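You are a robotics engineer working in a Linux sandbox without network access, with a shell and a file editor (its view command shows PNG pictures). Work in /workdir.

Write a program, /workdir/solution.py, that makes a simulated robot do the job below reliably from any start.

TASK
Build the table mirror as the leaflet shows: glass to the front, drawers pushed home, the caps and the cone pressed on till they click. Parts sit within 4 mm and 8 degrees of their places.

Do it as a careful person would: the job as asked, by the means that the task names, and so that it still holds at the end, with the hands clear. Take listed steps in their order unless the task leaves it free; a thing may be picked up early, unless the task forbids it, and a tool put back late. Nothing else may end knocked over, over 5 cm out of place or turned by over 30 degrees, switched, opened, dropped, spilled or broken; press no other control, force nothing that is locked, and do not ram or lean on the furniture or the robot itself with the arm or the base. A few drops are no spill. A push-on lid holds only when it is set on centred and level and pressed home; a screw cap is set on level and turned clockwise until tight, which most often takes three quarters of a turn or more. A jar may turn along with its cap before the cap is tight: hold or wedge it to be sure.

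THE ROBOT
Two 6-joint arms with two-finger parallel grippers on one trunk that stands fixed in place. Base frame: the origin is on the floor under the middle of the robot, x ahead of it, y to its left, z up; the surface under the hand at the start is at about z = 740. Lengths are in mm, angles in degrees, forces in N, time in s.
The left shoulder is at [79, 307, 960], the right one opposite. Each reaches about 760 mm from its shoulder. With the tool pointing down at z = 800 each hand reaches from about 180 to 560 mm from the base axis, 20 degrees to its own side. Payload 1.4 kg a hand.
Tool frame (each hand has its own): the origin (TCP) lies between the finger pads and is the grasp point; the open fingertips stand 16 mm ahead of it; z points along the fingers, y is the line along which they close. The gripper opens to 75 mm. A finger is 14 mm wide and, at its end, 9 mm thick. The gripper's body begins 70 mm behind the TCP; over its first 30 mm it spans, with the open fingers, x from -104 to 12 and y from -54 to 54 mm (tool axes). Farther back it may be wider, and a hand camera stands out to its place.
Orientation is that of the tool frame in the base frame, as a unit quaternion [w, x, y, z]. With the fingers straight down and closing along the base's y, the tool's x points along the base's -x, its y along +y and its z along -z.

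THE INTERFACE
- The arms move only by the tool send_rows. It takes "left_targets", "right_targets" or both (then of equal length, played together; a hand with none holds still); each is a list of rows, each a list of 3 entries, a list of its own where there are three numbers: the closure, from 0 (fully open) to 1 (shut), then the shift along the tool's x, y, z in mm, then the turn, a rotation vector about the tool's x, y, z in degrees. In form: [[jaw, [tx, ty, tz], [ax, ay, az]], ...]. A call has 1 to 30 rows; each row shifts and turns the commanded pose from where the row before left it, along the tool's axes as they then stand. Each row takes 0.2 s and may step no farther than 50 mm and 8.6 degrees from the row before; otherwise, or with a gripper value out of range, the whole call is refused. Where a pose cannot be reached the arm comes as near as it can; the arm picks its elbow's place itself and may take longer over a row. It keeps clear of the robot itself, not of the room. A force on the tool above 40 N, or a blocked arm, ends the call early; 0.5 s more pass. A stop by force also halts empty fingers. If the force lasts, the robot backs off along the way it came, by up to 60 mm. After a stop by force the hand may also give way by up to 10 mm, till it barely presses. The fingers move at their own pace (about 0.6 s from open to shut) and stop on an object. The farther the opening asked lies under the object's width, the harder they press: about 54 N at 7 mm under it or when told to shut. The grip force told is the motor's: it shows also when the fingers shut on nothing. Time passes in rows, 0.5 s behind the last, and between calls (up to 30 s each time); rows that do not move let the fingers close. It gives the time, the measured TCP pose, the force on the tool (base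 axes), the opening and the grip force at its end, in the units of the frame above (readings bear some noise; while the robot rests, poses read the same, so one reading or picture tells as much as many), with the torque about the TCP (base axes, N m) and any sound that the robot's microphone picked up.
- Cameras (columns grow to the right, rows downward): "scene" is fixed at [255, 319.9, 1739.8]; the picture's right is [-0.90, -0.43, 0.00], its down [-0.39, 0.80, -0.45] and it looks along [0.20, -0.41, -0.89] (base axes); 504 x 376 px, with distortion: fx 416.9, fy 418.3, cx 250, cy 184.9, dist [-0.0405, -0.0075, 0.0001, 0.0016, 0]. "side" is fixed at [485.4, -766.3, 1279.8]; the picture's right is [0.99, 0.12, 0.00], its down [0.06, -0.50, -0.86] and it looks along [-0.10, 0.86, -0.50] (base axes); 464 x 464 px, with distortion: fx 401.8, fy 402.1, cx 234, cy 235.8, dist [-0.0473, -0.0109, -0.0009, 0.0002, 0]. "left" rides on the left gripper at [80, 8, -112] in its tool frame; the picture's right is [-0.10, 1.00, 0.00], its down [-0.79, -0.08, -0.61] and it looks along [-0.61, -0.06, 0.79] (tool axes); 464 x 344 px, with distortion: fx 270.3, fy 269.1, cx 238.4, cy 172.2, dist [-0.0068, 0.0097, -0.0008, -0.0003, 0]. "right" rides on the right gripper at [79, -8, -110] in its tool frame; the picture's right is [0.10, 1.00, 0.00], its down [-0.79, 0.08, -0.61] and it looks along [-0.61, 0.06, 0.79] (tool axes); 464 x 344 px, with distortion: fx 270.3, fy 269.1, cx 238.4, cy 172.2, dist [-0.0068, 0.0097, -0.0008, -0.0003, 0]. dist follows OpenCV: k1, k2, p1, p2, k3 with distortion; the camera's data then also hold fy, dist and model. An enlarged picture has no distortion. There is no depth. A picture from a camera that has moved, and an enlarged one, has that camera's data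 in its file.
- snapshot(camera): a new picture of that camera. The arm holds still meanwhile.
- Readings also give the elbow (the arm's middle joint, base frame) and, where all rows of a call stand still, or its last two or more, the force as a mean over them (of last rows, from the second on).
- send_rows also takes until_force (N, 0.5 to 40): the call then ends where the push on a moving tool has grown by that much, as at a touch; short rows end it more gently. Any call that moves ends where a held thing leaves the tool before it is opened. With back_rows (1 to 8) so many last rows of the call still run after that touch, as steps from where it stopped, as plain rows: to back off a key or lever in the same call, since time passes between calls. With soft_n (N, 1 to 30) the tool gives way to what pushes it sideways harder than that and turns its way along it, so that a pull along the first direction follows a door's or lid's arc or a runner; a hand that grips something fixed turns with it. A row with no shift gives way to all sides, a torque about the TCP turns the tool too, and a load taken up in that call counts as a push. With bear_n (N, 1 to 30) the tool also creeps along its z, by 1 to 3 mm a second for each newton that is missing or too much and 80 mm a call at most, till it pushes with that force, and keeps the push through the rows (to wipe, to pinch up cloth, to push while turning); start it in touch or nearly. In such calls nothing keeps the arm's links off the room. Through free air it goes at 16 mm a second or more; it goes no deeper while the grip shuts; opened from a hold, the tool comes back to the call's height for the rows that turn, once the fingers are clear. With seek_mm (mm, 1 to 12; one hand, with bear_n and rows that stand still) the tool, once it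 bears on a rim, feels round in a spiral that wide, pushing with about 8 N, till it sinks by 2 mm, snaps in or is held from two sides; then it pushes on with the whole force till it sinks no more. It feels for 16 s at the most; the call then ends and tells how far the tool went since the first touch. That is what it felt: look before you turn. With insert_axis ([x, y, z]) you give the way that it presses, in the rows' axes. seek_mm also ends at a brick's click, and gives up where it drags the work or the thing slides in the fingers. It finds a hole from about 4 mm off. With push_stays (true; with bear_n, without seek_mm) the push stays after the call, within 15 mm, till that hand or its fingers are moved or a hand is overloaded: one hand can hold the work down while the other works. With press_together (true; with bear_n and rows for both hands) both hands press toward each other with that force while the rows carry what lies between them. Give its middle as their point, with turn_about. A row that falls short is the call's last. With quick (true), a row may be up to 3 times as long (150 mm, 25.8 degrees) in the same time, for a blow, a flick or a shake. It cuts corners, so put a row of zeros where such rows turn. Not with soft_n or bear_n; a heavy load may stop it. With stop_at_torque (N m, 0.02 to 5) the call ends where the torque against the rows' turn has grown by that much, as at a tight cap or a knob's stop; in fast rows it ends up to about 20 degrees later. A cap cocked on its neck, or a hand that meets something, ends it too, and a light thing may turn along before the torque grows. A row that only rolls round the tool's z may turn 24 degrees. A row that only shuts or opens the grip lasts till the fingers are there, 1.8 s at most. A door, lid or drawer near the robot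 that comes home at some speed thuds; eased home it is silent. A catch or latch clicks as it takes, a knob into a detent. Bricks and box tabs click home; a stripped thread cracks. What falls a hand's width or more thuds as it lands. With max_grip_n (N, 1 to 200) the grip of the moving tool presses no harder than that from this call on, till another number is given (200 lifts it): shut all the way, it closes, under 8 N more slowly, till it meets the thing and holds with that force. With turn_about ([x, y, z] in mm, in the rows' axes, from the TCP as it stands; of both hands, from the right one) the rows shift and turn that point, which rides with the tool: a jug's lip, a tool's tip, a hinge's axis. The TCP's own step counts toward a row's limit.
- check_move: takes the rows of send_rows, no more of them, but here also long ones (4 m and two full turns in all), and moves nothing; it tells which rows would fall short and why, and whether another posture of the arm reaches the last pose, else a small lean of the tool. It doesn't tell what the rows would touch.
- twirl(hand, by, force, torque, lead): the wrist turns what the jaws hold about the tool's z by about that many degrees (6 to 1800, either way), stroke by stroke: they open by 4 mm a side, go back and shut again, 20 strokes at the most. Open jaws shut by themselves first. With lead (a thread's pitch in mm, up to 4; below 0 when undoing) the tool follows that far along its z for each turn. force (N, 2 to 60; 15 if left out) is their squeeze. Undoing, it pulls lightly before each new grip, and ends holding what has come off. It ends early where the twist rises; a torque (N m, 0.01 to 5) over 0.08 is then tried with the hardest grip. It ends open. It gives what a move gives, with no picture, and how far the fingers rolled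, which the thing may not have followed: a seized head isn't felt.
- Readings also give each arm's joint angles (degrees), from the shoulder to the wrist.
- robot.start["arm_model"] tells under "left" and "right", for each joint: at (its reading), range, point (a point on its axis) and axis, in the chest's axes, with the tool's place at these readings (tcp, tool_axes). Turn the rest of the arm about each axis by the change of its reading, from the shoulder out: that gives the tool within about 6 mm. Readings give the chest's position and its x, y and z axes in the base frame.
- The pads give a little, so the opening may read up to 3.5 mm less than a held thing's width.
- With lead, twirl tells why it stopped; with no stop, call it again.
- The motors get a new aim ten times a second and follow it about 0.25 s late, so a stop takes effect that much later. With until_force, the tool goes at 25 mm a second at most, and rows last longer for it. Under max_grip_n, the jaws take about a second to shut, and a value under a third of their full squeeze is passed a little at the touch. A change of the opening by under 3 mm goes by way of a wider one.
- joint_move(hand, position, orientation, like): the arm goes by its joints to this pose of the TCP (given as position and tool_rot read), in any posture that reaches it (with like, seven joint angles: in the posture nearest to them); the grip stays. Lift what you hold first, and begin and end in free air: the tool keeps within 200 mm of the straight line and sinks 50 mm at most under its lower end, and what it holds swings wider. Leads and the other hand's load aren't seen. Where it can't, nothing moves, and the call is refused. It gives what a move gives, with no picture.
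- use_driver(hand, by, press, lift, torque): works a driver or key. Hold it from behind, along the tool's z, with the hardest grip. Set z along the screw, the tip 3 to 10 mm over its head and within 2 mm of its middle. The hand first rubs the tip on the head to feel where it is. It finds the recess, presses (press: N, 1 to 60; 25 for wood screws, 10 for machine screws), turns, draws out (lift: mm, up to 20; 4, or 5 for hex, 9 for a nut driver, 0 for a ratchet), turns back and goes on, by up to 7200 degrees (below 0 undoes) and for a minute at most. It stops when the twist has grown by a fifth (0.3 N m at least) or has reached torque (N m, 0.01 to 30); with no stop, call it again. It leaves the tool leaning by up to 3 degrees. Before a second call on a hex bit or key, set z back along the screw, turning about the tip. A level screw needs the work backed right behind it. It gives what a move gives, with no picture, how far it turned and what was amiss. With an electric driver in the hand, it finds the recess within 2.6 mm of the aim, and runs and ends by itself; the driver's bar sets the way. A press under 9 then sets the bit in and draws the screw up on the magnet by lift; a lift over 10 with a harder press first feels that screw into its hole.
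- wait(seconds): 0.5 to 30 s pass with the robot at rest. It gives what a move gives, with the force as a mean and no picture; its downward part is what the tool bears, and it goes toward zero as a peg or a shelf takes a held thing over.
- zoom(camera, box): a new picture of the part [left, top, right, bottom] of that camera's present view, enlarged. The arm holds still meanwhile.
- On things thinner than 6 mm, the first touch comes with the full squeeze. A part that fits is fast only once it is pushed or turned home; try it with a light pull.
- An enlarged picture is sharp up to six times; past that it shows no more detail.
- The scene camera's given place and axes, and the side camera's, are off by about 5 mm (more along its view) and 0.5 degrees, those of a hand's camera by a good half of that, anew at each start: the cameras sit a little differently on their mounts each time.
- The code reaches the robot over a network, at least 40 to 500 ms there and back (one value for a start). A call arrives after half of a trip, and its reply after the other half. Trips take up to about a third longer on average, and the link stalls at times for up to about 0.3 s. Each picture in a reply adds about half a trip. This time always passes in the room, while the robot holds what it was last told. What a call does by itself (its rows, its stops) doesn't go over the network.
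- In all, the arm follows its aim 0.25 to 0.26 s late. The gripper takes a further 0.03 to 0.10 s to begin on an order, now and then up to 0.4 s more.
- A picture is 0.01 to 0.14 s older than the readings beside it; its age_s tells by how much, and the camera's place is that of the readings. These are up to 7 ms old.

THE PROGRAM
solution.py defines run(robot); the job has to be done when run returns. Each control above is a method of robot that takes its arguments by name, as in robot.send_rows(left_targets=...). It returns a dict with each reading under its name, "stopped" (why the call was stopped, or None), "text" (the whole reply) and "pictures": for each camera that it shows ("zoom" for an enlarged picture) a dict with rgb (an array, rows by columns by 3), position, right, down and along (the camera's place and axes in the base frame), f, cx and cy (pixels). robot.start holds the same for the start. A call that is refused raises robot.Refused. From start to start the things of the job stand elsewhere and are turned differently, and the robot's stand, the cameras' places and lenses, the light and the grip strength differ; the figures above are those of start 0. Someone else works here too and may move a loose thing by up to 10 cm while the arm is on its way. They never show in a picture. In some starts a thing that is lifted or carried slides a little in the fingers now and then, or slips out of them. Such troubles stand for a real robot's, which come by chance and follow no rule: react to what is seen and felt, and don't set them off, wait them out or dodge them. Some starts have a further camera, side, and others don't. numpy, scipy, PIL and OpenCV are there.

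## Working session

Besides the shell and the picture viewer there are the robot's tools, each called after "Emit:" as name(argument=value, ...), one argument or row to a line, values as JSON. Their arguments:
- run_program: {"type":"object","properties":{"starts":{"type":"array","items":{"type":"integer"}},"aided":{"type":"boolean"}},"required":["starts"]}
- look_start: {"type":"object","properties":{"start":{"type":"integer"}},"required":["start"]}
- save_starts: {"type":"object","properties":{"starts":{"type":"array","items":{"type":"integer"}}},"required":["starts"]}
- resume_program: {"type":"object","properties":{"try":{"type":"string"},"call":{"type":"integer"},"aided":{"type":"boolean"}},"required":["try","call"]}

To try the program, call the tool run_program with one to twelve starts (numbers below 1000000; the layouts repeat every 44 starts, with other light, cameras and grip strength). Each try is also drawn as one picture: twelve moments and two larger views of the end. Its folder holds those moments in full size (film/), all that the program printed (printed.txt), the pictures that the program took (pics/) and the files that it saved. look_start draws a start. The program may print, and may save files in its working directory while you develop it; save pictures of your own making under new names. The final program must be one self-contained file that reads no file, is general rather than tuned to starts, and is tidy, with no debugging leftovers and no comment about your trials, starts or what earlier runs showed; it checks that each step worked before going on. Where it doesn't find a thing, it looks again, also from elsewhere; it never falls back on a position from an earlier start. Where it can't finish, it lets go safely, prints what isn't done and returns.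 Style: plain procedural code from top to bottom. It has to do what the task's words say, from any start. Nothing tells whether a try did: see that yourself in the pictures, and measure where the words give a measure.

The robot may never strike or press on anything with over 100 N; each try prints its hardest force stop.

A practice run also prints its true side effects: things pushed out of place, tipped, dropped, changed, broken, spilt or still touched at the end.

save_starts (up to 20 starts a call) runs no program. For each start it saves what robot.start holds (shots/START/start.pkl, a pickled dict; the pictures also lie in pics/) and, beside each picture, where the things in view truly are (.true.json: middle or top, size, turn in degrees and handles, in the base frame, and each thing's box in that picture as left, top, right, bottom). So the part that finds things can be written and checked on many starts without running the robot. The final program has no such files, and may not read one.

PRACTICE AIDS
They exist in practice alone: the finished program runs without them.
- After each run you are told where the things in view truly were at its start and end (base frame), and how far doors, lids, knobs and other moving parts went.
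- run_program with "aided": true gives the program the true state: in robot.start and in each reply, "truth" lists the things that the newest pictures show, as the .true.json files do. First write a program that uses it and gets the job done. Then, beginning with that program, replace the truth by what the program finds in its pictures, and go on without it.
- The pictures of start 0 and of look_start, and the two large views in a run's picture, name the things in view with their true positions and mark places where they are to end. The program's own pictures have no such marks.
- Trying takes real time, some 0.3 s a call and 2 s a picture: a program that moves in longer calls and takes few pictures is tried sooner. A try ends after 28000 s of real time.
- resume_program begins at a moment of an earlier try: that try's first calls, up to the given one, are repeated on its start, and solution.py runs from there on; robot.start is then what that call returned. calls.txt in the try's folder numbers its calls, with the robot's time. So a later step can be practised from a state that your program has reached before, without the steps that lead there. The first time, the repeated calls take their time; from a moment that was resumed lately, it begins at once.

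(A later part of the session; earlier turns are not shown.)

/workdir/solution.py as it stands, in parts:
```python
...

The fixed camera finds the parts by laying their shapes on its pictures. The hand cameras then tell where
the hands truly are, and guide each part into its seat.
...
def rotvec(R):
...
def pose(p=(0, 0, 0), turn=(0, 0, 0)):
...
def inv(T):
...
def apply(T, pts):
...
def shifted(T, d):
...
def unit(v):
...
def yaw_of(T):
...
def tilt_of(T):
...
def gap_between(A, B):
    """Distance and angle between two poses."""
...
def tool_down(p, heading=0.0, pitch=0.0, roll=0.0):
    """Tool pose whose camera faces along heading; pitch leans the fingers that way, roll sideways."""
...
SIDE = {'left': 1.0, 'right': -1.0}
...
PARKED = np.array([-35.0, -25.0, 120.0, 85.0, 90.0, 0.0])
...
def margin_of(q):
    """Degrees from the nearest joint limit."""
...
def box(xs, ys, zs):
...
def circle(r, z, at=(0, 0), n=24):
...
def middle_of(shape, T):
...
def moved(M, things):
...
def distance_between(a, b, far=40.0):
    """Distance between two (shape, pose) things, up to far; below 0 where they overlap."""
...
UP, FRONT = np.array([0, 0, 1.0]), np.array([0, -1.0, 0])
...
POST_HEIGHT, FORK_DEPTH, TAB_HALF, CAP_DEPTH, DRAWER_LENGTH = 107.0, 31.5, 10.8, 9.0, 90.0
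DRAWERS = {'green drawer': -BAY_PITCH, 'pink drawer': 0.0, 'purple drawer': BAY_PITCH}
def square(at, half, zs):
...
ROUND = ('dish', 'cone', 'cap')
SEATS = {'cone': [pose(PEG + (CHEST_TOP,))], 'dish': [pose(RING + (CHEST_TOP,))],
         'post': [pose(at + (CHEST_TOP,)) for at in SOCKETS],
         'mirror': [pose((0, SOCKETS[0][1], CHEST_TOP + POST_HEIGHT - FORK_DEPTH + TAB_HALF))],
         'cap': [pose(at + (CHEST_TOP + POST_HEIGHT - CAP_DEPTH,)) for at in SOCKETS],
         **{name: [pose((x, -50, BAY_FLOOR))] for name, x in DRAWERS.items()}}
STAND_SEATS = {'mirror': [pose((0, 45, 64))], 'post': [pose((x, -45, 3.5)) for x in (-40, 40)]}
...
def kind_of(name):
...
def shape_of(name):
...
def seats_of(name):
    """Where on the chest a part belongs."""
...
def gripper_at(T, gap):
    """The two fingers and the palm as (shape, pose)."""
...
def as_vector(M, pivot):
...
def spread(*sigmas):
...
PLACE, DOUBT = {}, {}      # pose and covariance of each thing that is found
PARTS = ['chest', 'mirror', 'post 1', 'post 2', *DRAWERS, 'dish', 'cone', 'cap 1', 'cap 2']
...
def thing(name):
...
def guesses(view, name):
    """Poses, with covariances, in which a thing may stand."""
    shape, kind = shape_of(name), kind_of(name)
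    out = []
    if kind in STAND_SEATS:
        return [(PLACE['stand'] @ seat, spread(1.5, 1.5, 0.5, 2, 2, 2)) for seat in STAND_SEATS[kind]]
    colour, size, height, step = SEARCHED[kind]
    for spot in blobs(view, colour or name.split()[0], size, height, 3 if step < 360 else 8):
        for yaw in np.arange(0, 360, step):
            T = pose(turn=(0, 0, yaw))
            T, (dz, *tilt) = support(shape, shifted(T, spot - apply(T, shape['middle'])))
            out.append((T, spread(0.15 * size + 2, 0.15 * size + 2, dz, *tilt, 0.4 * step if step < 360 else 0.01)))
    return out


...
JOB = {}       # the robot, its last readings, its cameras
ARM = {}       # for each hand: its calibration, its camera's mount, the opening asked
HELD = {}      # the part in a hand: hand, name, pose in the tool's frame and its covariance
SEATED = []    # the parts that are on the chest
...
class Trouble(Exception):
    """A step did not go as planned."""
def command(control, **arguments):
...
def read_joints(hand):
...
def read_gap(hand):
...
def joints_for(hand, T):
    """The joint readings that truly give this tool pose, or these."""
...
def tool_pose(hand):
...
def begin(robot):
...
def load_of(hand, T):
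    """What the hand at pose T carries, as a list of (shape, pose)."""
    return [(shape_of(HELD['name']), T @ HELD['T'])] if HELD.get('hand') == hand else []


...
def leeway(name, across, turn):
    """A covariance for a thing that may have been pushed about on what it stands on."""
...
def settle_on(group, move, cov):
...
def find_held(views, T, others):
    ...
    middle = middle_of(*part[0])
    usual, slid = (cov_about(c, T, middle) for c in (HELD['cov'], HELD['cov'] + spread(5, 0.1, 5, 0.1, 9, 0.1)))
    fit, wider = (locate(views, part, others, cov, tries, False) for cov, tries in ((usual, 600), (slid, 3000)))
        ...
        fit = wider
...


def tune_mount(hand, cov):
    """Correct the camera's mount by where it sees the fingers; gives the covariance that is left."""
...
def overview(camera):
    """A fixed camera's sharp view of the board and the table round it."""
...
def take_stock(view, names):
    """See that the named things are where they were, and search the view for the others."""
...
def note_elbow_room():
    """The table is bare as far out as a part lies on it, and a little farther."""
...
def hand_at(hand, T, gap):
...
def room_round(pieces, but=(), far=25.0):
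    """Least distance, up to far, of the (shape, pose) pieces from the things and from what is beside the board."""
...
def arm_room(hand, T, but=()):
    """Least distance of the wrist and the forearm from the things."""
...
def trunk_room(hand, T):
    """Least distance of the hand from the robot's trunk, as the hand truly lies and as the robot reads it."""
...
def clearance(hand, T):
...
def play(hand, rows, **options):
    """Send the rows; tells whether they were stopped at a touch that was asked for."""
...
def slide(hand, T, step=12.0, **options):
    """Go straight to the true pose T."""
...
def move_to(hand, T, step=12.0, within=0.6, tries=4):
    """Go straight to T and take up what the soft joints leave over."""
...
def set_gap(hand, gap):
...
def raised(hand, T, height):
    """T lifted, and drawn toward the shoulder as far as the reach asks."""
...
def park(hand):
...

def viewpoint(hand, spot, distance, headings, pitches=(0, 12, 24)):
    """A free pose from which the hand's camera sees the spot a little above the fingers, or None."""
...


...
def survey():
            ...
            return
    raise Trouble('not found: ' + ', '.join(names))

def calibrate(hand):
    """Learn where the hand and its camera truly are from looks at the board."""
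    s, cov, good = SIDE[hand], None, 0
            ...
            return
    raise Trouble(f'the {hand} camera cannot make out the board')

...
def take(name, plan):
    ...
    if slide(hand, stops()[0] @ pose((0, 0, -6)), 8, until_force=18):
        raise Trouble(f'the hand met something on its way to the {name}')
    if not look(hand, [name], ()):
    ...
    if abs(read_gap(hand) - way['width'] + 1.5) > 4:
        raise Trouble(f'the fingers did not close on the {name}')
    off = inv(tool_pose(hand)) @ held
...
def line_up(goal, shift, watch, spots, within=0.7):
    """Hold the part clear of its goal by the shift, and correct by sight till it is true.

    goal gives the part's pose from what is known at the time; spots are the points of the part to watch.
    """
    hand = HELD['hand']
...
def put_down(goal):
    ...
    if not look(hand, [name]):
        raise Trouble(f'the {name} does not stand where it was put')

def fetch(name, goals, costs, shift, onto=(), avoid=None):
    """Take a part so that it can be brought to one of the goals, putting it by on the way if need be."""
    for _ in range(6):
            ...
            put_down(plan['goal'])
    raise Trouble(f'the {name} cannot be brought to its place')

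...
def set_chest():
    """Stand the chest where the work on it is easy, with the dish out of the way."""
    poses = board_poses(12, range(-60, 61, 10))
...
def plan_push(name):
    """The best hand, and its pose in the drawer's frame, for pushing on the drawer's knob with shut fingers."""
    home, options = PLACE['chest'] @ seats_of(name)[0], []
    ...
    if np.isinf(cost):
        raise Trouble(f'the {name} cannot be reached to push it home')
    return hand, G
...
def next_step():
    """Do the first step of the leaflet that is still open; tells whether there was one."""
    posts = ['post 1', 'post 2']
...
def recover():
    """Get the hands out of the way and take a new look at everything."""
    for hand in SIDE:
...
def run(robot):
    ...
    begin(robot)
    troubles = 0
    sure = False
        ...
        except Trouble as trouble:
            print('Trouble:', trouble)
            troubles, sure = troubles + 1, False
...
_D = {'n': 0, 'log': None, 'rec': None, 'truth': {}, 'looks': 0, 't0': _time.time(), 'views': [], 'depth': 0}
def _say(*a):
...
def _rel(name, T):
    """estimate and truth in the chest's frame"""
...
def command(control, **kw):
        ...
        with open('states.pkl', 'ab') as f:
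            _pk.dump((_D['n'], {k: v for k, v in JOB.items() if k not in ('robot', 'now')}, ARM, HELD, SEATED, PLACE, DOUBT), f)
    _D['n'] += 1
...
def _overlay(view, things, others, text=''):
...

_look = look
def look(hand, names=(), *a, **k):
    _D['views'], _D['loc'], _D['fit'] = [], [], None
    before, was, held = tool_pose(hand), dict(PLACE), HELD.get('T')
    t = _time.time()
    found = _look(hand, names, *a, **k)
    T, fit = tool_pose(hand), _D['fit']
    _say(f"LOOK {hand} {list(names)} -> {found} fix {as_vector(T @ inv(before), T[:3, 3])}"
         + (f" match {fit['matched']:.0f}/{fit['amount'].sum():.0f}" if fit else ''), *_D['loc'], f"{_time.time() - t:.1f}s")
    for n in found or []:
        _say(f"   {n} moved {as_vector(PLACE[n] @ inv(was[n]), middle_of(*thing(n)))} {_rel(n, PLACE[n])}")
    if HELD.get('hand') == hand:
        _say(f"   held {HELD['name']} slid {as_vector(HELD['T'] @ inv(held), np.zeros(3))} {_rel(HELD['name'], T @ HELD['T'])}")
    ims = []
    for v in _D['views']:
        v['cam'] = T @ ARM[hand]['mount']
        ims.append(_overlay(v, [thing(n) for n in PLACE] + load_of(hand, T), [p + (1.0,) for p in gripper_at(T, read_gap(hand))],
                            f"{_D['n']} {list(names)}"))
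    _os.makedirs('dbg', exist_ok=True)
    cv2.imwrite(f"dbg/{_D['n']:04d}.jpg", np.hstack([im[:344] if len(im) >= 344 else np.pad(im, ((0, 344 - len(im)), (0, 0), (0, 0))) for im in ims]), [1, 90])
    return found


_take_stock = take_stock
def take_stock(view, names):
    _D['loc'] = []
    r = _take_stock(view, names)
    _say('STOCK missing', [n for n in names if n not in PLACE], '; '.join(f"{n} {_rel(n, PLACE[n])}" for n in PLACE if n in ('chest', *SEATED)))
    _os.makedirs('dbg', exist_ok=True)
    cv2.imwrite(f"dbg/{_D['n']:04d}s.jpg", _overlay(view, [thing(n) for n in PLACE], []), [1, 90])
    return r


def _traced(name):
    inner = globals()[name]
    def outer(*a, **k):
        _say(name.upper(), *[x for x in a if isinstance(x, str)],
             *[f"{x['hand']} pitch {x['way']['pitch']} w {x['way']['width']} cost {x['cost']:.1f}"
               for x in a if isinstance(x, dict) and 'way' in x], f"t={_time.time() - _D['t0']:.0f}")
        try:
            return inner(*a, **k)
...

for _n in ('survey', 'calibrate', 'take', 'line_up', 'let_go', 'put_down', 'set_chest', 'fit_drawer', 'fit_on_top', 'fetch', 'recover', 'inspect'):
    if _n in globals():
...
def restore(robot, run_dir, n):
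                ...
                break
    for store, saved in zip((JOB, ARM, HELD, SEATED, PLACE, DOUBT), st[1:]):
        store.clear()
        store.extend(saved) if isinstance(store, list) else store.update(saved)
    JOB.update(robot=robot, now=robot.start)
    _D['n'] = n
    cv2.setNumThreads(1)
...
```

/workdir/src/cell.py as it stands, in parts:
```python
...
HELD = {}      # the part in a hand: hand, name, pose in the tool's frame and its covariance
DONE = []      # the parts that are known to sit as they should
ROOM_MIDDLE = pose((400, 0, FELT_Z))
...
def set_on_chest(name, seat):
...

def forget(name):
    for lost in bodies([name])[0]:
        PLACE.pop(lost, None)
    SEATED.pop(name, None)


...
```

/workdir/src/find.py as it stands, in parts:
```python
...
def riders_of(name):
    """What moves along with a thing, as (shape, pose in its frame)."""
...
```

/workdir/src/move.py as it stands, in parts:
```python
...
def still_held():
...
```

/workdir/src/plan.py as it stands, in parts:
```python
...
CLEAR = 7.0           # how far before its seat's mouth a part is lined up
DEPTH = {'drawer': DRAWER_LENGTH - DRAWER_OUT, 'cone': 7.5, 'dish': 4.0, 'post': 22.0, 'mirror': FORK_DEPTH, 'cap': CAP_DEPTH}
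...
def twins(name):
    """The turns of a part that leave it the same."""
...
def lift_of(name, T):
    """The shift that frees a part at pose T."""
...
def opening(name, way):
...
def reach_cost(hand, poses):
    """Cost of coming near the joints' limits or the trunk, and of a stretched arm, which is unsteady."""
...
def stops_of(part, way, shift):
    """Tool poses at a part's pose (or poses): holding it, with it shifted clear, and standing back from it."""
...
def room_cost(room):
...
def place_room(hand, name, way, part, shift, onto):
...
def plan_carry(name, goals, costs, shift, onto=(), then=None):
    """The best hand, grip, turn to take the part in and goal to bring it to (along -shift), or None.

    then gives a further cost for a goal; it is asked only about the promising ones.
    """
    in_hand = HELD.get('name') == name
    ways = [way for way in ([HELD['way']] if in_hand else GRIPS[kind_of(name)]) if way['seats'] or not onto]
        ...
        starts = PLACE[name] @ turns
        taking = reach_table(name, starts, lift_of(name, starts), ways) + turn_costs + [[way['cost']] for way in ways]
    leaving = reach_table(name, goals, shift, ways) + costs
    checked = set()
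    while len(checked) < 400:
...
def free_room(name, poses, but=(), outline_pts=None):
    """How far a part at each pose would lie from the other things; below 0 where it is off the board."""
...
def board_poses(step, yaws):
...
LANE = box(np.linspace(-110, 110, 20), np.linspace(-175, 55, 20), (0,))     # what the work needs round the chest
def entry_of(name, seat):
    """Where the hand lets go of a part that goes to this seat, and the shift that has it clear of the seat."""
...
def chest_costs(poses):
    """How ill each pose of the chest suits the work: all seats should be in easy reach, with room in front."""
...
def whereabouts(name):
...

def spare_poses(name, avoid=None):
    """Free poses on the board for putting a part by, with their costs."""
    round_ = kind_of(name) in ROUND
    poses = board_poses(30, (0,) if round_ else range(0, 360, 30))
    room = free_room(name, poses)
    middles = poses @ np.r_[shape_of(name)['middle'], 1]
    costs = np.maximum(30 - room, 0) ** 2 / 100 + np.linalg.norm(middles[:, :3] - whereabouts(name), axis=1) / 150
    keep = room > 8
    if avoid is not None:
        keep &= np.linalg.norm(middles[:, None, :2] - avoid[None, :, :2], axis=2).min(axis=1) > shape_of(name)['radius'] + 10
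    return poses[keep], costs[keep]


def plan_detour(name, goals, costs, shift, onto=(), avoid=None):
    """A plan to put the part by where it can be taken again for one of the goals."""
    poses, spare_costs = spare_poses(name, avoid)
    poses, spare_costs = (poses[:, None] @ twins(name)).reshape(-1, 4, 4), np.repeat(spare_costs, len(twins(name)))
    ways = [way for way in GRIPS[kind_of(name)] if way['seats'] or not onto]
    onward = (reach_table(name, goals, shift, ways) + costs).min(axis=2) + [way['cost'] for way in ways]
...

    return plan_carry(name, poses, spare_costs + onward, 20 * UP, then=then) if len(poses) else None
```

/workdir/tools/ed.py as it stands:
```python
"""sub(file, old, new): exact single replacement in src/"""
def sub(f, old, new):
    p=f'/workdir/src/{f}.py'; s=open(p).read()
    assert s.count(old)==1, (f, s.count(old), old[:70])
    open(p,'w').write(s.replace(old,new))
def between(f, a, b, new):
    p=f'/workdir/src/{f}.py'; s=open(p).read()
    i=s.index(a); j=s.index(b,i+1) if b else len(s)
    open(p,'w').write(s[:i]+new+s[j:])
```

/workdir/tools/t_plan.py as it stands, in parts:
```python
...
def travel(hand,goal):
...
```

```bash
cd /workdir && cat > src/job.py <<'E'
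from plan import *


# ---------------------------------------------------------------- getting to know the table

def loose():
    """The things that should lie on the table, the big ones first."""
    names = ['chest', *DRAWERS, 'stand', 'mirror', 'post 1', 'post 2', 'dish', 'cone', 'cap 1', 'cap 2']
    return [name for name in names if name not in SEATED and name != HELD.get('name')]


def survey():
    """Park the arms and find the things with the fixed cameras."""
    for hand in SIDE:
        park(hand)
    names = loose()
    for camera in [camera for camera in ('scene', 'side') if camera in JOB['robot'].start['pictures']]:
        view = overview(camera) if names else None
        if view is not None:
            take_stock(view, names)
            note_elbow_room()
        names = [name for name in names if name not in PLACE]
    if 'board' not in PLACE:
        raise Trouble('the felt board is not found')


def ready(hand):
    for other in SIDE:
        if other != hand:
            park(other)


def calibrate(hand):
    """Learn where the hand and its camera truly are from looks at the board."""
    s, cov, good = SIDE[hand], None, 0
    ready(hand)
    for x, y, heading, gap in ((190, -20, 15, 75), (70, -40, 55, 52), (170, -60, -20, 75), (120, 0, 35, 75), (220, -70, 0, 75)):
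        T = viewpoint(hand, apply(PLACE['board'], (-s * x, y, 20)), (310, 340, 280), [-s * heading], (6, 16, 26))
        if T is None:
            continue
        ARM[hand]['gap'] = gap
        travel(hand, T)
        if good < 2:
            cov = tune_mount(hand, cov)
        good += look(hand) == 'found'
        if good == 3:
            ARM[hand]['tuned'] = True
            return
    raise Trouble(f'the {hand} camera cannot make out the board')


def require(*names):
    """Search with the hands' cameras for those of the things that the fixed cameras do not show."""
    for hand, s in SIDE.items():
        for x, y, heading in ((0, -60, 30), (0, 110, 50), (200, 110, 0), (200, -70, 0), (330, 0, -45), (-130, 0, 70)):
            missing = [name for name in names if name not in PLACE and name != HELD.get('name')]
            if not missing:
                return
            T = viewpoint(hand, apply(PLACE['board'], (-s * x, y, 0)), (300, 360), -s * (heading + np.array([0, 25, -25])))
            if T is not None and HELD.get('hand', hand) == hand:
                ready(hand)
                ARM[hand]['gap'] = 75
                travel(hand, T)
                if look(hand) == 'found':
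                    take_stock(JOB['views'][0], missing)
                    note_elbow_room()
    missing = [name for name in names if name not in PLACE and name != HELD.get('name')]
    if missing:
        raise Trouble('not found: ' + ', '.join(missing))


# ---------------------------------------------------------------- taking and putting down

def take(name, plan, lift=None):
    hand, way = plan['hand'], plan['way']

    def stops():
        part = PLACE[name] @ plan['turn']
        return stops_of(part, way, lift_of(name, part) if lift is None else lift)

    ready(hand)
    ARM[hand]['gap'] = opening(name, way)
    for _ in range(4):
        travel(hand, stops()[2])
        verdict = look(hand, name, apply(stops()[0], box((-25, 25), (-35, 35), (-15, 15))))
        if verdict != 'found' and JOB.get('missed') != name:
            JOB['missed'] = name
            raise Trouble(f'the {name} is not seen where it was')
        if np.less(gap_between(tool_pose(hand), stops()[2]), (9, 5)).all():
            break
    JOB['missed'] = None
    ARM[hand]['way out'] = stops()[2]
    if slide(hand, stops()[2] @ pose((0, 0, 3)), stops()[0] @ pose((0, 0, -7)), step=8, until_force=18):
        raise Trouble(f'the hand met something on its way to the {name}')
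    look(hand, name, ())
    held, lifted, _ = stops()
    move_to(hand, held, 5)
    play(hand, [[1.0, [0, 0, 0], [0, 0, 0]]], max_grip_n=40)
    if not max(way['width'] - 5.5, 1.0) < read_gap(hand) < way['width'] + 2.5:
        raise Trouble(f'the fingers did not close on the {name}')
    off = inv(tool_pose(hand)) @ held
    off = pose(off[:3, 3] * (1, 0, 1), rotvec(off) * (0, 1, 0))
    HELD.update(hand=hand, name=name, T=off @ inv(way['G']), way=way)
    forget(name)
    ARM[hand]['way out'] = lifted
    slide(hand, lifted, step=7)


def held_pose():
    return tool_pose(HELD['hand']) @ HELD['T']


def line_up(goal, shift, spots, onto=()):
    """Hold the part clear of its goal by the shift, and correct by sight till it is true.

    goal gives the part's pose from what is known at the time; spots are the points of the part to watch.
    """
    hand, name, base, out = HELD['hand'], HELD['name'], 'chest' if onto else None, unit(shift)

    def tool(more):
        return shifted(goal(), shift + more * out) @ inv(HELD['T'])

    for wary in (True, False):
        travel(hand, raised(hand, tool(8), 55))
        if look(hand, base, apply(goal(), spots) if onto else (), leeway('chest', 4, 3) if onto else 0) != 'found':
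            raise Trouble(f'the place for the {name} is not where it was')
        if (np.isinf(reach_cost(hand, stops_of(goal(), HELD['way'], shift)))
                or place_room(hand, name, HELD['way'], goal(), shift, list(onto)) < 0):
            raise Trouble(f'the {name} cannot be put there as it lies in the fingers')
        travel(hand, tool(6))
        for tries in range(4):
            if look(hand, base, np.vstack([apply(goal(), spots), apply(held_pose(), spots)])) == 'gone' and wary:
                break
            ARM[hand]['way out'] = tool(3)
            off = np.linalg.norm(np.cross(apply(held_pose(), spots) - apply(goal(), spots), out), axis=1).max()
            if tries == 3 or (off < 1.3 and tries) or (off < 3 and not onto):
                return
            slide(hand, tool(3), tool(-2), step=3)


def insert(part, shift, beyond, limit):
    """Ease the held part to this pose, and so far beyond, circling at the mouth so that it does not catch there.

    Ends where the arm stays behind by more than the limit; gives the way that the part has still to go.
    """
    hand, T, out = HELD['hand'], part @ inv(HELD['T']), unit(shift)
    depth = np.linalg.norm(shift) - CLEAR
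    u = unit(np.cross(out, (1, 2, 3)))
    stops = [shifted(T, out * (depth + 2 - 6.5 * s)
                     + 1.6 * min(1, 6 * s, 6 - 6 * s) * (u * np.cos(19 * s) + np.cross(out, u) * np.sin(19 * s)))
             for s in np.linspace(0, 1, 22)]
    for left in np.linspace(max(depth - 7, -beyond), -beyond, 1 + int(np.ceil(max(depth - 9, 0) / 16))):
        lag = -push(hand, *stops, shifted(T, left * out)) @ out
        stops = []
        if lag > limit:
            break
    return left + lag


def let_go():
    """Take the push off the part, open the fingers and stand back."""
    hand, way = HELD['hand'], HELD['way']
    if ARM[hand].get('aim') is not None:
        slide(hand, tool_pose(hand), step=2)
    HELD.clear()
    ARM[hand]['way out'] = tool_pose(hand) @ way['back']
    set_gap(hand, way['width'] + 10)
    slide(hand, ARM[hand]['way out'], step=9)


def put_down(goal):
    hand, name = HELD['hand'], HELD['name']
    line_up(lambda: goal, lift_of(name, goal), shape_of(name)['corners'])
    push(hand, shifted(goal, 0.8 * lift_of(name, goal)) @ inv(HELD['T']), shifted(goal, -1.5 * UP) @ inv(HELD['T']))
    let_go()
    PLACE[name] = goal
    settle_on(name, goal, leeway(name, 2, 2) + spread(0, 0, 1, 0.5, 0.5, 0))
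    if look(hand, name) != 'found':
        raise Trouble(f'the {name} does not stand where it was put')


def put_by(name, avoid=None):
    """Put a part, which may be in the hand already, at a free place."""
    goals, costs = spare_poses(name, avoid)
    plan = plan_carry(name, goals, costs, 20 * UP) if len(goals) else None
    if plan is None:
        raise Trouble(f'there is no free place for the {name}')
    if not HELD:
        take(name, plan)
    put_down(plan['goal'])


def fetch(name, goals, costs, shift, onto=(), avoid=None):
    """Take a part so that it can be brought to one of the goals, putting it by on the way if need be."""
    if HELD and HELD['name'] != name:
        put_by(HELD['name'], avoid)
    for detours in range(4):
        plan = plan_carry(name, goals, costs, shift, onto)
        awkward = plan is None or (plan['cost'] > np.min(costs) + 9 and not detours)
        detour = plan_detour(name, goals, costs, shift, onto, avoid) if awkward else None
        if detour and (plan is None or detour['cost'] + 3 < plan['cost']):
            plan = detour
        if plan is None:
            break
        if not HELD:
            take(name, plan)
        if plan is not detour:
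            return plan['goal']
        put_down(plan['goal'])
    if HELD:
        put_by(name, avoid)
    raise Trouble(f'the {name} cannot be brought to its place')


# ---------------------------------------------------------------- checking the parts on the chest

# how a part may lie off its seat (spreads along and about the chest's axes)
PLAY = {'drawer': (0.7, 4, 0.5, 0.7, 0.3, 0.7), 'cone': (2, 2, 2, 3, 3, 0.01), 'dish': (2, 2, 1.5, 4, 4, 0.01),
        'post': (1, 1, 3, 1.5, 1.5, 1), 'mirror': (4, 0.8, 1.5, 2, 1, 0.7), 'cap': (2, 2, 2.5, 3, 3, 0.01)}


def seat_near(name, at):
    """The seat for a part that is nearest to this pose on the chest."""
    seats = [seat @ turn for seat in seats_of(name) for turn in twins(name)]
    return min(seats, key=lambda seat: sum(gap_between(seat, at)))


def sits_well(name, at):
    seat = seat_near(name, at)
    distance = np.linalg.norm(middle_of(shape_of(name), at) - middle_of(shape_of(name), seat))
    turn = tilt_of(at) if kind_of(name) in ROUND else gap_between(seat, at)[1]
    return distance < {'mirror': 2.4, 'drawer': 2.0, 'dish': 3.0}.get(kind_of(name), 4.0) and turn < 6


def chest_views(count):
    """Hands and poses for looking at the chest from different sides, the front first."""
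    spot, views = apply(PLACE['chest'], (0, 0, 80)), []
    hands = sorted(SIDE, key=lambda hand: -np.abs(read_joints(hand) - PARKED).max())
    for turn in (90, 55, 125, 20, 160, -90, -55, -125, -10, -170):
        headings = yaw_of(PLACE['chest']) + turn + np.array([0, 12, -12])
        poses = ((hand, viewpoint(hand, spot, (260, 310), headings, (12, 24, 0, 36))) for hand in hands)
        views += [view for view in poses if view[1] is not None][:1]
        if len(views) == count:
            break
    return views


def inspect(names, hand=None):
    """See that the parts sit as they should, from where the hand is or else from other sides.

    Those that do count as done; the others stay where they are seen, or are lost.
    """
    unsure, absent = dict.fromkeys(names), set()
    for hand, T in [(hand, None)] * bool(hand) + chest_views(3):
        if T is not None:
            ready(hand)
            ARM[hand]['gap'] = 75
            travel(hand, T)
        near = np.vstack([apply(PLACE[name], shape_of(name)['corners']) for name in unsure])
        verdict = look(hand, 'chest', near, leeway('chest', 3, 2))
        if verdict == 'gone' and T is not None:
            raise Trouble('the chest is not where it was')
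        for name in list(unsure) * (verdict == 'found'):
            at, plain = measure(name, SEATED[name], spread(*PLAY[kind_of(name)]))
            if at is not None and sits_well(name, at):
                set_on_chest(name, at if name == 'mirror' else seat_near(name, at))
                del unsure[name]
            elif at is not None:
                unsure[name] = at
            elif plain:
                absent.add(name)
        if not unsure:
            break
    for name in names:
        if unsure.get(name) is not None:
            set_on_chest(name, unsure[name])
            DONE.discard(name)
        elif name in unsure and name in absent:
            unseat(name)
        else:
            DONE.add(name)
    amiss = [name for name in names if name not in DONE]
    if amiss:
        raise Trouble('not well seated: ' + ', '.join(amiss))


# ---------------------------------------------------------------- the leaflet's steps

def lane_of(chest):
    return apply(chest, LANE)


def set_chest():
    """Stand the chest where the work on it is easy, with the dish out of the way."""
    poses = board_poses(12, range(-60, 61, 10))
    costs = chest_costs(poses)
    present = chest_costs(PLACE['chest'][None])[0] if 'chest' in PLACE and tilt_of(PLACE['chest']) < 2 else np.inf
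    stays = present <= costs.min() + (20 if SEATED else 4)
    best = PLACE['chest'] if stays else poses[costs.argmin()]
    if 'dish' in PLACE and 'dish' not in SEATED and np.linalg.norm(lane_of(best) - PLACE['dish'][:3, 3], axis=1).min() < 30:
        if HELD:
            put_by(HELD['name'])
        put_by('dish', lane_of(best))
    if not stays:
        near = (np.abs((poses - best)[:, :3] / (0.2, 0.2, 0.2, 25)).max(axis=(1, 2)) < 1) & (costs < costs.min() + 3)
        put_down(fetch('chest', poses[near], costs[near], 20 * UP))


def went_in(name, part, shift, attempt):
    """Try to put the held part in its seat; a cap or the cone is pressed on till it clicks."""
    hand, kind = HELD['hand'], kind_of(name)
    JOB['heard'] = ''
    if kind == 'drawer':
        return insert(part, shift, 0, 2.8 + 0.4 * attempt) < 9
    left = insert(part, shift, 1.5, 4)
    if kind in ('post', 'mirror'):
        return left < 7
    if kind == 'dish':
        look(hand, 'chest', apply(part, circle(26, 2, n=8)))
        off = apply(inv(PLACE['chest']), held_pose()[:3, 3]) - seats_of(name)[0][:3, 3]
        return np.linalg.norm(off[:2]) < 2.4 and off[2] < 2.4
    for press in (3.5, 5.5, 7.5, 9.5):
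        if left < DEPTH[kind] - 2 and 'snap' not in JOB['heard']:
            push(hand, shifted(part, -press * UP) @ inv(HELD['T']))
    return 'snap' in JOB['heard']


def bring(name, seat):
    """Fetch a part, put it in its seat and let go of it; gives the hand that did so."""
    kind = kind_of(name)
    spots = {'drawer': box((-29, 29), (DRAWER_LENGTH,), (0, 31)), 'post': square((0, 0), 7, (0, 22)),
             'mirror': box((-80, 80), (0,), (-TAB_HALF,))}.get(kind, circle(shape_of(name)['half'][0], 0, n=8))
    onto = ['chest'] + [n for n in SEATED if kind in ('mirror', 'cap') and kind_of(n) in ('post', 'mirror') and n != name]
    unseat(name)
    entry, shift = entry_of(name, seat)
    goals = PLACE['chest'] @ entry @ twins(name)
    goal = fetch(name, goals, np.zeros(len(goals)), PLACE['chest'][:3, :3] @ shift, onto, lane_of(PLACE['chest']))
    entry = entry @ twins(name)[np.abs(goals - goal).sum(axis=(1, 2)).argmin()]
    hand = HELD['hand']
    for attempt, nudge in enumerate([(0, 0), (0, 0), (1.4, 0), (-1.4, 0), (0, 1.4), (0, -1.4)]):
        aside = pose(np.insert(nudge, 1 if kind == 'drawer' else 2, 0))
        line_up(lambda: PLACE['chest'] @ aside @ entry, PLACE['chest'][:3, :3] @ shift, spots, onto)
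        if went_in(name, PLACE['chest'] @ aside @ entry, PLACE['chest'][:3, :3] @ shift, attempt):
            at = inv(PLACE['chest']) @ held_pose()
            set_on_chest(name, shifted(seat, (0, (at - seat)[1, 3], 0)) if kind == 'drawer' else entry)
            let_go()
            return hand
        slide(hand, ARM[hand]['way out'], step=4)
    raise Trouble(f'the {name} does not go into its seat')


def plan_push(name):
    """The best hand, and its pose in the drawer's frame, for pushing on the drawer's knob with shut fingers."""
    home, options = PLACE['chest'] @ seats_of(name)[0], []
    for aside, pitch in ((0, 30), (0, 40), (0, 8), (-45, 25), (45, 25), (-90, 20), (90, 20), (-90, 0), (90, 0)):
        G = tool_down((0, -40, 17), 90 + aside, pitch) @ pose((0, 0, -9))
        for _ in range(4):
            G = shifted(G, (0, min(distance_between(finger, (shape_of(name), np.eye(4))) for finger in gripper_at(G, 0)[:2]), 0))
        stops = [home @ shifted(G, (0, 3, 0))] + [PLACE[name] @ shifted(G, (0, -14, z)) for z in (0, 25)]
        for hand in SIDE:
            room = min(min(room_round(hand_at(hand, T, 0)[2:]), trunk_room(hand, T), arm_room(hand, T),
                           room_round(hand_at(hand, T, 0)[:2], ['chest', name])) for T in stops)
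            change = np.abs(joints_for(hand, stops[1]) - read_joints(hand)).max()
            options.append((reach_cost(hand, stops) + room_cost(room) + change / 50 + (pitch == 8), hand, G))
    cost, hand, G = min(options, key=lambda option: option[0])
    if np.isinf(cost):
        raise Trouble(f'the {name} cannot be reached to push it home')
    return hand, G


def see_drawer(hand, name, doubt):
    """Measure a drawer in its bay; gives how far it stands out."""
    near = apply(PLACE[name], box((-36, 36), (-15, 25), (0, 40)))
    if look(hand, 'chest', near, leeway('chest', 3, 2)) in ('gone', 'unclear'):
        raise Trouble('the chest is not where it was')
    out = (seats_of(name)[0] - SEATED[name])[1, 3]
    at, _ = measure(name, SEATED[name], spread(0.8, doubt, *((1.5, 3) if out > 25 else (0.5, 0.7)), 0.4, 0.8))
    if at is None:
        unseat(name)
        raise Trouble(f'the {name} is not seen in its bay')
    set_on_chest(name, at)
    return (seats_of(name)[0] - at)[1, 3]


def push_home(name):
    home = seats_of(name)[0]
    hand, G = plan_push(name)
    ready(hand)
    ARM[hand]['gap'] = 0
    travel(hand, PLACE[name] @ shifted(G, (0, -20, 22)))
    out = see_drawer(hand, name, 5)
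    for attempt in range(4):
        if out < 1.3:
            return hand
        ARM[hand]['way out'] = PLACE[name] @ shifted(G, (0, -20, 22))
        slide(hand, PLACE[name] @ shifted(G, (0, -12, 0)), step=6)
        move_to(hand, PLACE[name] @ shifted(G, (0, -5, 0)), 4)
        for y in np.linspace(-out, 1.5 + 0.5 * attempt, int(out / 15) + 2)[1:]:
            lag = push(hand, PLACE['chest'] @ home @ shifted(G, (0, y, 0))) @ PLACE['chest'][:3, 1]
            if lag > 4 + attempt:
                break
        set_on_chest(name, shifted(home, (0, min(y - lag, 0), 0)))
        slide(hand, PLACE[name] @ shifted(G, (0, -10, 0)), PLACE[name] @ shifted(G, (0, -20, 22)), step=6)
        out = see_drawer(hand, name, 3)
    return hand


def in_bay(name):
    """Whether a drawer lies deep enough in its bay to be pushed home."""
    at = inv(PLACE['chest'] @ seats_of(name)[0]) @ PLACE[name]
    return abs(at[0, 3]) < 5 and -58 < at[1, 3] < 5 and abs(at[2, 3]) < 11 and np.linalg.norm(rotvec(at)) < 14


def fit_drawer(name):
    if name in PLACE and in_bay(name):
        set_on_chest(name, inv(PLACE['chest']) @ PLACE[name])
    else:
        see_drawer(bring(name, seats_of(name)[0]), name, 5)
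    inspect([name], push_home(name))


def centre_mirror():
    """Slide the mirror along its tabs to the middle."""
    seat, x = seats_of('mirror')[0], SEATED['mirror'][0, 3]
    unseat('mirror')
    plan = plan_carry('mirror', (PLACE['chest'] @ seat)[None], 0, UP, ['chest', *SEATED])
    if plan is None:
        raise Trouble('the mirror cannot be reached')
    take('mirror', dict(plan, turn=np.eye(4)), 0.5 * UP)
    slide(plan['hand'], shifted(tool_pose(plan['hand']), -x * PLACE['chest'][:3, 0]), step=1.5)
    set_on_chest('mirror', seat)
    let_go()


def fit_mirror():
    seat = seats_of('mirror')[0]
    off = (inv(PLACE['chest']) @ PLACE['mirror'] - seat)[:3] if 'mirror' in PLACE else np.inf
    if (np.abs(off) < [(0.2, 0.2, 0.2, 13), (0.2, 0.2, 0.2, 4), (0.2, 0.2, 0.2, 4)]).all():
        set_on_chest('mirror', inv(PLACE['chest']) @ PLACE['mirror'])
        centre_mirror()
    else:
        bring('mirror', seat)
    inspect(['mirror'])


def waiting(kind):
    return [name for name in PARTS if kind_of(name) == kind and name not in DONE]


def vacant(kind):
    """The seats for this kind of part in which none is done."""
    taken = [SEATED[name][0, 3] for name in DONE if kind_of(name) == kind]
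    return [seat for seat in SEATS[kind] if all(abs(x - seat[0, 3]) > 30 for x in taken)]


def bother(name, seat):
    """How ill it suits to go on with this part and seat: what is begun comes first, then what is easy."""
    if name == HELD.get('name') or (name in SEATED and gap_between(SEATED[name], seat)[0] < 60):
        return -1.0
    entry, shift = entry_of(name, seat)
    if kind_of(name) != 'drawer':
        return np.linalg.norm((PLACE[name] - PLACE['chest'] @ seat)[:2, 3])
    plan = plan_carry(name, (PLACE['chest'] @ entry)[None], 0, PLACE['chest'][:3, :3] @ shift, ['chest'])
    return plan['cost'] if plan else 1000 + np.linalg.norm(lane_of(PLACE['chest']) - whereabouts(name), axis=1).min()


def next_step():
    """Do the first step of the leaflet that is still open; tells whether there was one."""
    kind = next((kind for kind in ('drawer', 'cone', 'dish', 'post', 'mirror', 'cap') if waiting(kind)), None)
    require('chest', *waiting(kind))
    if JOB.pop('chest unset', False) and not any(kind_of(name) == 'post' for name in SEATED):
        set_chest()
    elif kind == 'drawer':
        fit_drawer(min(waiting(kind), key=lambda name: bother(name, seats_of(name)[0])))
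    elif kind == 'mirror':
        fit_mirror()
    elif kind:
        name, seat = min(((name, seat) for name in waiting(kind) for seat in vacant(kind)), key=lambda pair: bother(*pair))
        inspect([name], bring(name, seat))
    else:
        inspect(PARTS[1:])
    return kind is not None


def recover():
    """Get the hands out of the way and take a new look at everything."""
    command('wait', seconds=1.0)
    if HELD and not still_held():
        HELD.clear()
    for hand in SIDE:
        way_out = ARM[hand].pop('way out', None)
        if way_out is not None:
            set_gap(hand, ARM[hand]['gap'])
            slide(hand, way_out, step=6)
        if np.abs(read_joints(hand) - PARKED).max() > 4 and tool_pose(hand)[2, 3] < 960:
            slide(hand, raised(hand, tool_pose(hand), np.clip(990 - tool_pose(hand)[2, 3], 0, 90)), step=10)
    survey()
    for hand in SIDE:
        if not ARM[hand].get('tuned'):
            calibrate(hand)
    JOB['chest unset'] = True


def wind_up():
    """Put down what is still held and take the hands away."""
    for action in (recover, lambda: HELD and put_by(HELD['name']), recover):
        try:
            action()
        except Trouble as trouble:
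            print('Trouble:', trouble)


def run(robot):
    cv2.setNumThreads(1)
    begin(robot)
    for JOB['troubles'] in range(MOST_TROUBLES):
        try:
            recover()
            while next_step():
                pass
            for hand in SIDE:
                park(hand)
            print('The mirror is built.')
            return
        except Trouble as trouble:
            print('Trouble:', trouble)
    wind_up()
    print('Not done:', ', '.join(name for name in PARTS[1:] if name not in DONE) or 'the last check')


MOST_TROUBLES = 8
E
python3 - <<'E'
import sys; sys.path.insert(0,'tools')
from ed import *
sub('cell',"DONE = []      #","DONE = set()   #")
sub('cell','''def forget(name):''','''def unseat(name):
    """Count a part that was on the chest as loose again."""
    DONE.discard(name)
    if SEATED.pop(name, None) is not None:
        DOUBT[name] = leeway(name, 2, 2) + spread(0, 0, 1.5, 2, 2, 0)


def forget(name):''')
sub('cell','''        PLACE.pop(lost, None)
    SEATED.pop(name, None)
''','''        PLACE.pop(lost, None)
''')
sub('cell','''    return [(shape_of(HELD['name']), T @ HELD['T'])] if HELD.get('hand') == hand else []''',
'''    if HELD.get('hand') != hand:
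        return []
    return moved(T @ HELD['T'], [(shape_of(HELD['name']), np.eye(4))] + riders_of(HELD['name']))''')
sub('cell',"(HELD['cov'], HELD['cov'] + spread(5, 0.1, 5, 0.1, 9, 0.1))","(spread(1, 0.7, 1, 0.6, 1.5, 0.6), spread(5, 0.7, 5, 0.6, 9, 0.6))")
sub('cell',"hand, name, pose in the tool's frame and its covariance","hand, name, pose in the tool's frame, way of holding it")
between('move','def viewpoint',None,'''def viewpoint(hand, spot, distances, headings, pitches=(0, 12, 24)):
    """A free pose from which the hand's camera sees the spot a little above the fingers, or None."""
    for heading, distance, pitch in box(headings, distances, pitches):
        T = tool_down((0, 0, 0), heading, pitch)
        T = shifted(T, spot - apply(T @ ARM[hand]['mount'], distance * unit((0, -0.2, 1))))
        if margin_of(joints_for(hand, T)) > 8 and clearance(hand, T) > 20:
            return T
    return None
''')
between('plan','def spare_poses','def plan_detour','''def spare_poses(name, avoid=None):
    """Free poses for putting a part by, on the board or in the stand, with their costs."""
    kind = kind_of(name)
    if kind in STAND_SEATS:
        poses = np.array([PLACE['stand'] @ seat for seat in STAND_SEATS[kind] if 'stand' in PLACE]).reshape(-1, 4, 4)
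        room = np.array([room_round([(shape_of(name), T)], [name, 'stand']) for T in poses])
    else:
        poses = board_poses(30, (0,) if kind in ROUND else range(0, 360, 30))
        room = free_room(name, poses, SEATED if name == 'chest' else ())
    middles = poses @ np.r_[shape_of(name)['middle'], 1]
    costs = np.maximum(30 - room, 0) ** 2 / 100 + np.linalg.norm(middles[:, :3] - whereabouts(name), axis=1) / 150
    keep = room > 8
    if avoid is not None and kind not in STAND_SEATS:
        keep &= np.linalg.norm(middles[:, None, :2] - avoid[None, :, :2], axis=2).min(axis=1) > shape_of(name)['radius'] + 10
    return (poses[keep][:, None] @ twins(name)).reshape(-1, 4, 4), np.repeat(costs[keep], len(twins(name)))


''')
sub('plan',"    poses, spare_costs = (poses[:, None] @ twins(name)).reshape(-1, 4, 4), np.repeat(spare_costs, len(twins(name)))\n","    if not len(poses):\n        return None\n")
sub('plan',"then=then) if len(poses) else None","then=then)")
sub('plan',"+ turn_costs + [[way['cost']] for way in ways]\n    leaving","+ turn_costs + [[way['cost']] for way in ways]\n        taking += np.random.default_rng(JOB['troubles']).random(taking.shape) * min(JOB['troubles'], 3)\n    leaving")
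sub('plan',"    then gives a further cost for a goal; it is asked only about the promising ones.\n","    then gives a further cost for a goal; it is asked only about the promising ones.\n    After troubles, chance has a say, so that the same one is not met again.\n")
sub('find',"for seat in STAND_SEATS[kind]]","for seat in STAND_SEATS[kind] if 'stand' in PLACE]")
# debug
between('debug','_look = look','_take_stock = take_stock','''_look = look
def look(hand, name=None, *a, **k):
    _D['views'], _D['loc'], _D['fit'] = [], [], None
    before, was, held = tool_pose(hand), dict(PLACE), HELD.get('T')
    t = _time.time()
    verdict = _look(hand, name, *a, **k)
    T, fit = tool_pose(hand), _D['fit']
    _say(f"LOOK {hand[0]} {name} {verdict} fix {as_vector(T @ inv(before), T[:3, 3])[:3]}"
         + (f" m {fit['matched']:.0f}/{fit['amount'].sum():.0f}" if fit else ''), *_D['loc'])
    if name and verdict == 'found':
        d = as_vector(PLACE[name] @ inv(was[name]), middle_of(*thing(name)))
        _say(f"   {name} moved{' MUCH' if abs(d).max() > 2 else ''} {d} {_rel(name, PLACE[name])}")
    if HELD.get('hand') == hand:
        d = as_vector(HELD['T'] @ inv(held), np.zeros(3))
        _say(f"   held {HELD['name']} slid{' MUCH' if abs(d).max() > 2.5 else ''} {d} {_rel(HELD['name'], T @ HELD['T'])}")
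    ims = [_overlay(v, [thing(n) for n in PLACE] + load_of(hand, T), [p + (1.0,) for p in gripper_at(T, read_gap(hand))],
                    f"{_D['n']} {name}") for v in _D['views']]
    _os.makedirs('dbg', exist_ok=True)
    cv2.imwrite(f"dbg/{_D['n']:04d}.jpg", np.hstack([im[:344] if len(im) >= 344 else np.pad(im, ((0, 344 - len(im)), (0, 0), (0, 0))) for im in ims]), [1, 90])
    return verdict


_measure = measure
def measure(name, *a):
    _D['loc'] = []
    at, plain = _measure(name, *a)
    _say('MEASURE', name, plain, *_D['loc'], 'NONE' if at is None else
         f"off {middle_of(shape_of(name), at) - middle_of(shape_of(name), seat_near(name, at))} " + _rel(name, PLACE['chest'] @ at))
    return at, plain


_push = push
def push(hand, *a, **k):
    lag = _push(hand, *a, **k)
    _say('   lag', lag @ PLACE['chest'][:3, :3] if 'chest' in PLACE else lag)
    return lag


_went_in = went_in
def went_in(name, *a):
    r = _went_in(name, *a)
    _say('WENT_IN' if r else 'STUCK', name, JOB['heard'].split())
    return r


''')
sub('debug',"('survey', 'calibrate', 'take', 'line_up', 'let_go', 'put_down', 'set_chest', 'fit_drawer', 'fit_on_top', 'fetch', 'recover', 'inspect')","('survey', 'calibrate', 'take', 'line_up', 'let_go', 'put_down', 'set_chest', 'push_home', 'bring', 'recover', 'inspect', 'centre_mirror', 'next_step')")
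sub('debug',"ARM, HELD, SEATED, PLACE, DOUBT), f)","ARM, HELD, SEATED, PLACE, DOUBT, DONE), f)")
sub('debug',"if k not in ('robot', 'now')}","if k not in ('robot', 'now', 'views', 'screens')}")
sub('debug',"zip((JOB, ARM, HELD, SEATED, PLACE, DOUBT), st[1:])","zip((JOB, ARM, HELD, SEATED, PLACE, DOUBT, DONE), st[1:])")
sub('debug',"        store.extend(saved) if isinstance(store, list) else store.update(saved)\n","        store.update(saved)\n")
sub('debug',"    JOB.update(robot=robot, now=robot.start)\n","    JOB.update(robot=robot, now=robot.start, heard=JOB.get('heard', ''), troubles=JOB.get('troubles', 0))\n")
sub('debug',"for n in PLACE if n in ('chest', *SEATED)))","for n in PLACE if n == 'chest'))")
E
rm -f hook.py; python3 tools/build.py debug && python3 -m pyflakes solution.py 2>&1 | grep -v redefinition | head; cat tools/t_plan.py | head -60
```

```text
python3.13: No module named pyflakes
"""dry run of the planning on true layouts"""
import sys; sys.path.insert(0,'/workdir/tools')
import build, time, numpy as np
from dv import full_truth
m=build.load(); 
def setup(s):
    for st in (m.JOB,m.ARM,m.HELD,m.SEATED,m.PLACE,m.DOUBT): st.clear()
    m.PLACE.update(full_truth(s)); m.note_elbow_room()
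    for h,y in (('left',8),('right',-8)):
        M=m.pose((80,y,-112),(0,-37.6,0))@m.pose(turn=(0,0,90))
        m.ARM[h]={'x':np.zeros(24),'mount':M,'gap':75,'tuned':True}
    Q.update(left=m.PARKED,right=m.PARKED)
Q={}; OUT=[]
m.read_joints=lambda h:Q[h]
def travel(hand,goal):
    j,room=m.route(hand,goal); Q[hand]=j[-1]
    if room<0: OUT.append(f'NOWAY({room:.0f})')
def take(name,plan):
    h,way=plan['hand'],plan['way']; part=m.PLACE[name]@plan['turn']; st=m.stops_of(part,way,m.lift_of(name,part))
    m.ARM[h]['gap']=m.opening(name,way); travel(h,st[2]); Q[h]=m.joints_for(h,st[1])
    m.HELD.update(hand=h,name=name,T=m.inv(way['G']),width=way['width'],way=way); m.PLACE.pop(name)
    OUT.append(f"{name[:4]}:{h[0].upper()}p{np.degrees(np.arccos(-way['G'][2,2])):.0f}"+(f"l{m.tilt_of(plan['turn']):.0f}" if name=='mirror' else '')+f"c{plan['cost']:.0f}")
def drop(goal):
    h=m.HELD['hand']; m.PLACE[m.HELD['name']]=goal
    Q[h]=m.joints_for(h,goal@m.inv(m.HELD['T'])@m.HELD['way']['back']); m.ARM[h]['gap']=min(75,m.HELD['width']+10); m.HELD.clear()
def put_down(goal):
    OUT[-1]+='>'
    if m.HELD['name']=='chest': OUT.append(f'@({goal[0,3]:.0f},{goal[1,3]:.0f},{m.yaw_of(goal):.0f})')
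    m.line_up(lambda:goal,14*m.UP); drop(goal)
m.travel=travel; m.take=take; m.put_down=put_down; m.survey=lambda:None
m.line_up=lambda goal,shift,*a,**k: travel(m.HELD['hand'],m.shifted(goal(),shift+6*m.unit(shift))@m.inv(m.HELD['T']))
m.move_to=lambda *a,**k:None
def fit_on_top(name,base,seat,spots,press,onto=None):
    drop(m.bring(name,base,seat,spots,onto)); m.SEATED.append(name)
def fit_drawer(name):
    home=m.seats_of(name)[0]; drop(m.bring(name,'chest',home,None)); h,G=m.plan_push(name); OUT[-1]+=f'/{h[0]}{m.wrap(m.yaw_of(G@m.pose(turn=(0,180,0)))-90):.0f}'; m.ready(h); m.ARM[h]['gap']=0; travel(h,m.PLACE['chest']@home@m.shifted(G,(0,-50,0))); m.PLACE[name]=m.PLACE['chest']@home; m.SEATED.append(name)
m.fit_on_top=fit_on_top; m.fit_drawer=fit_drawer
for s in map(int,sys.argv[1:]):
    setup(s); OUT.clear(); t=time.time()
    try:
        while m.next_step(): pass
    except m.Trouble as e: OUT.append('TROUBLE '+str(e))
    print(s,' '.join(OUT),f'{time.time()-t:.0f}s',flush=True)
```

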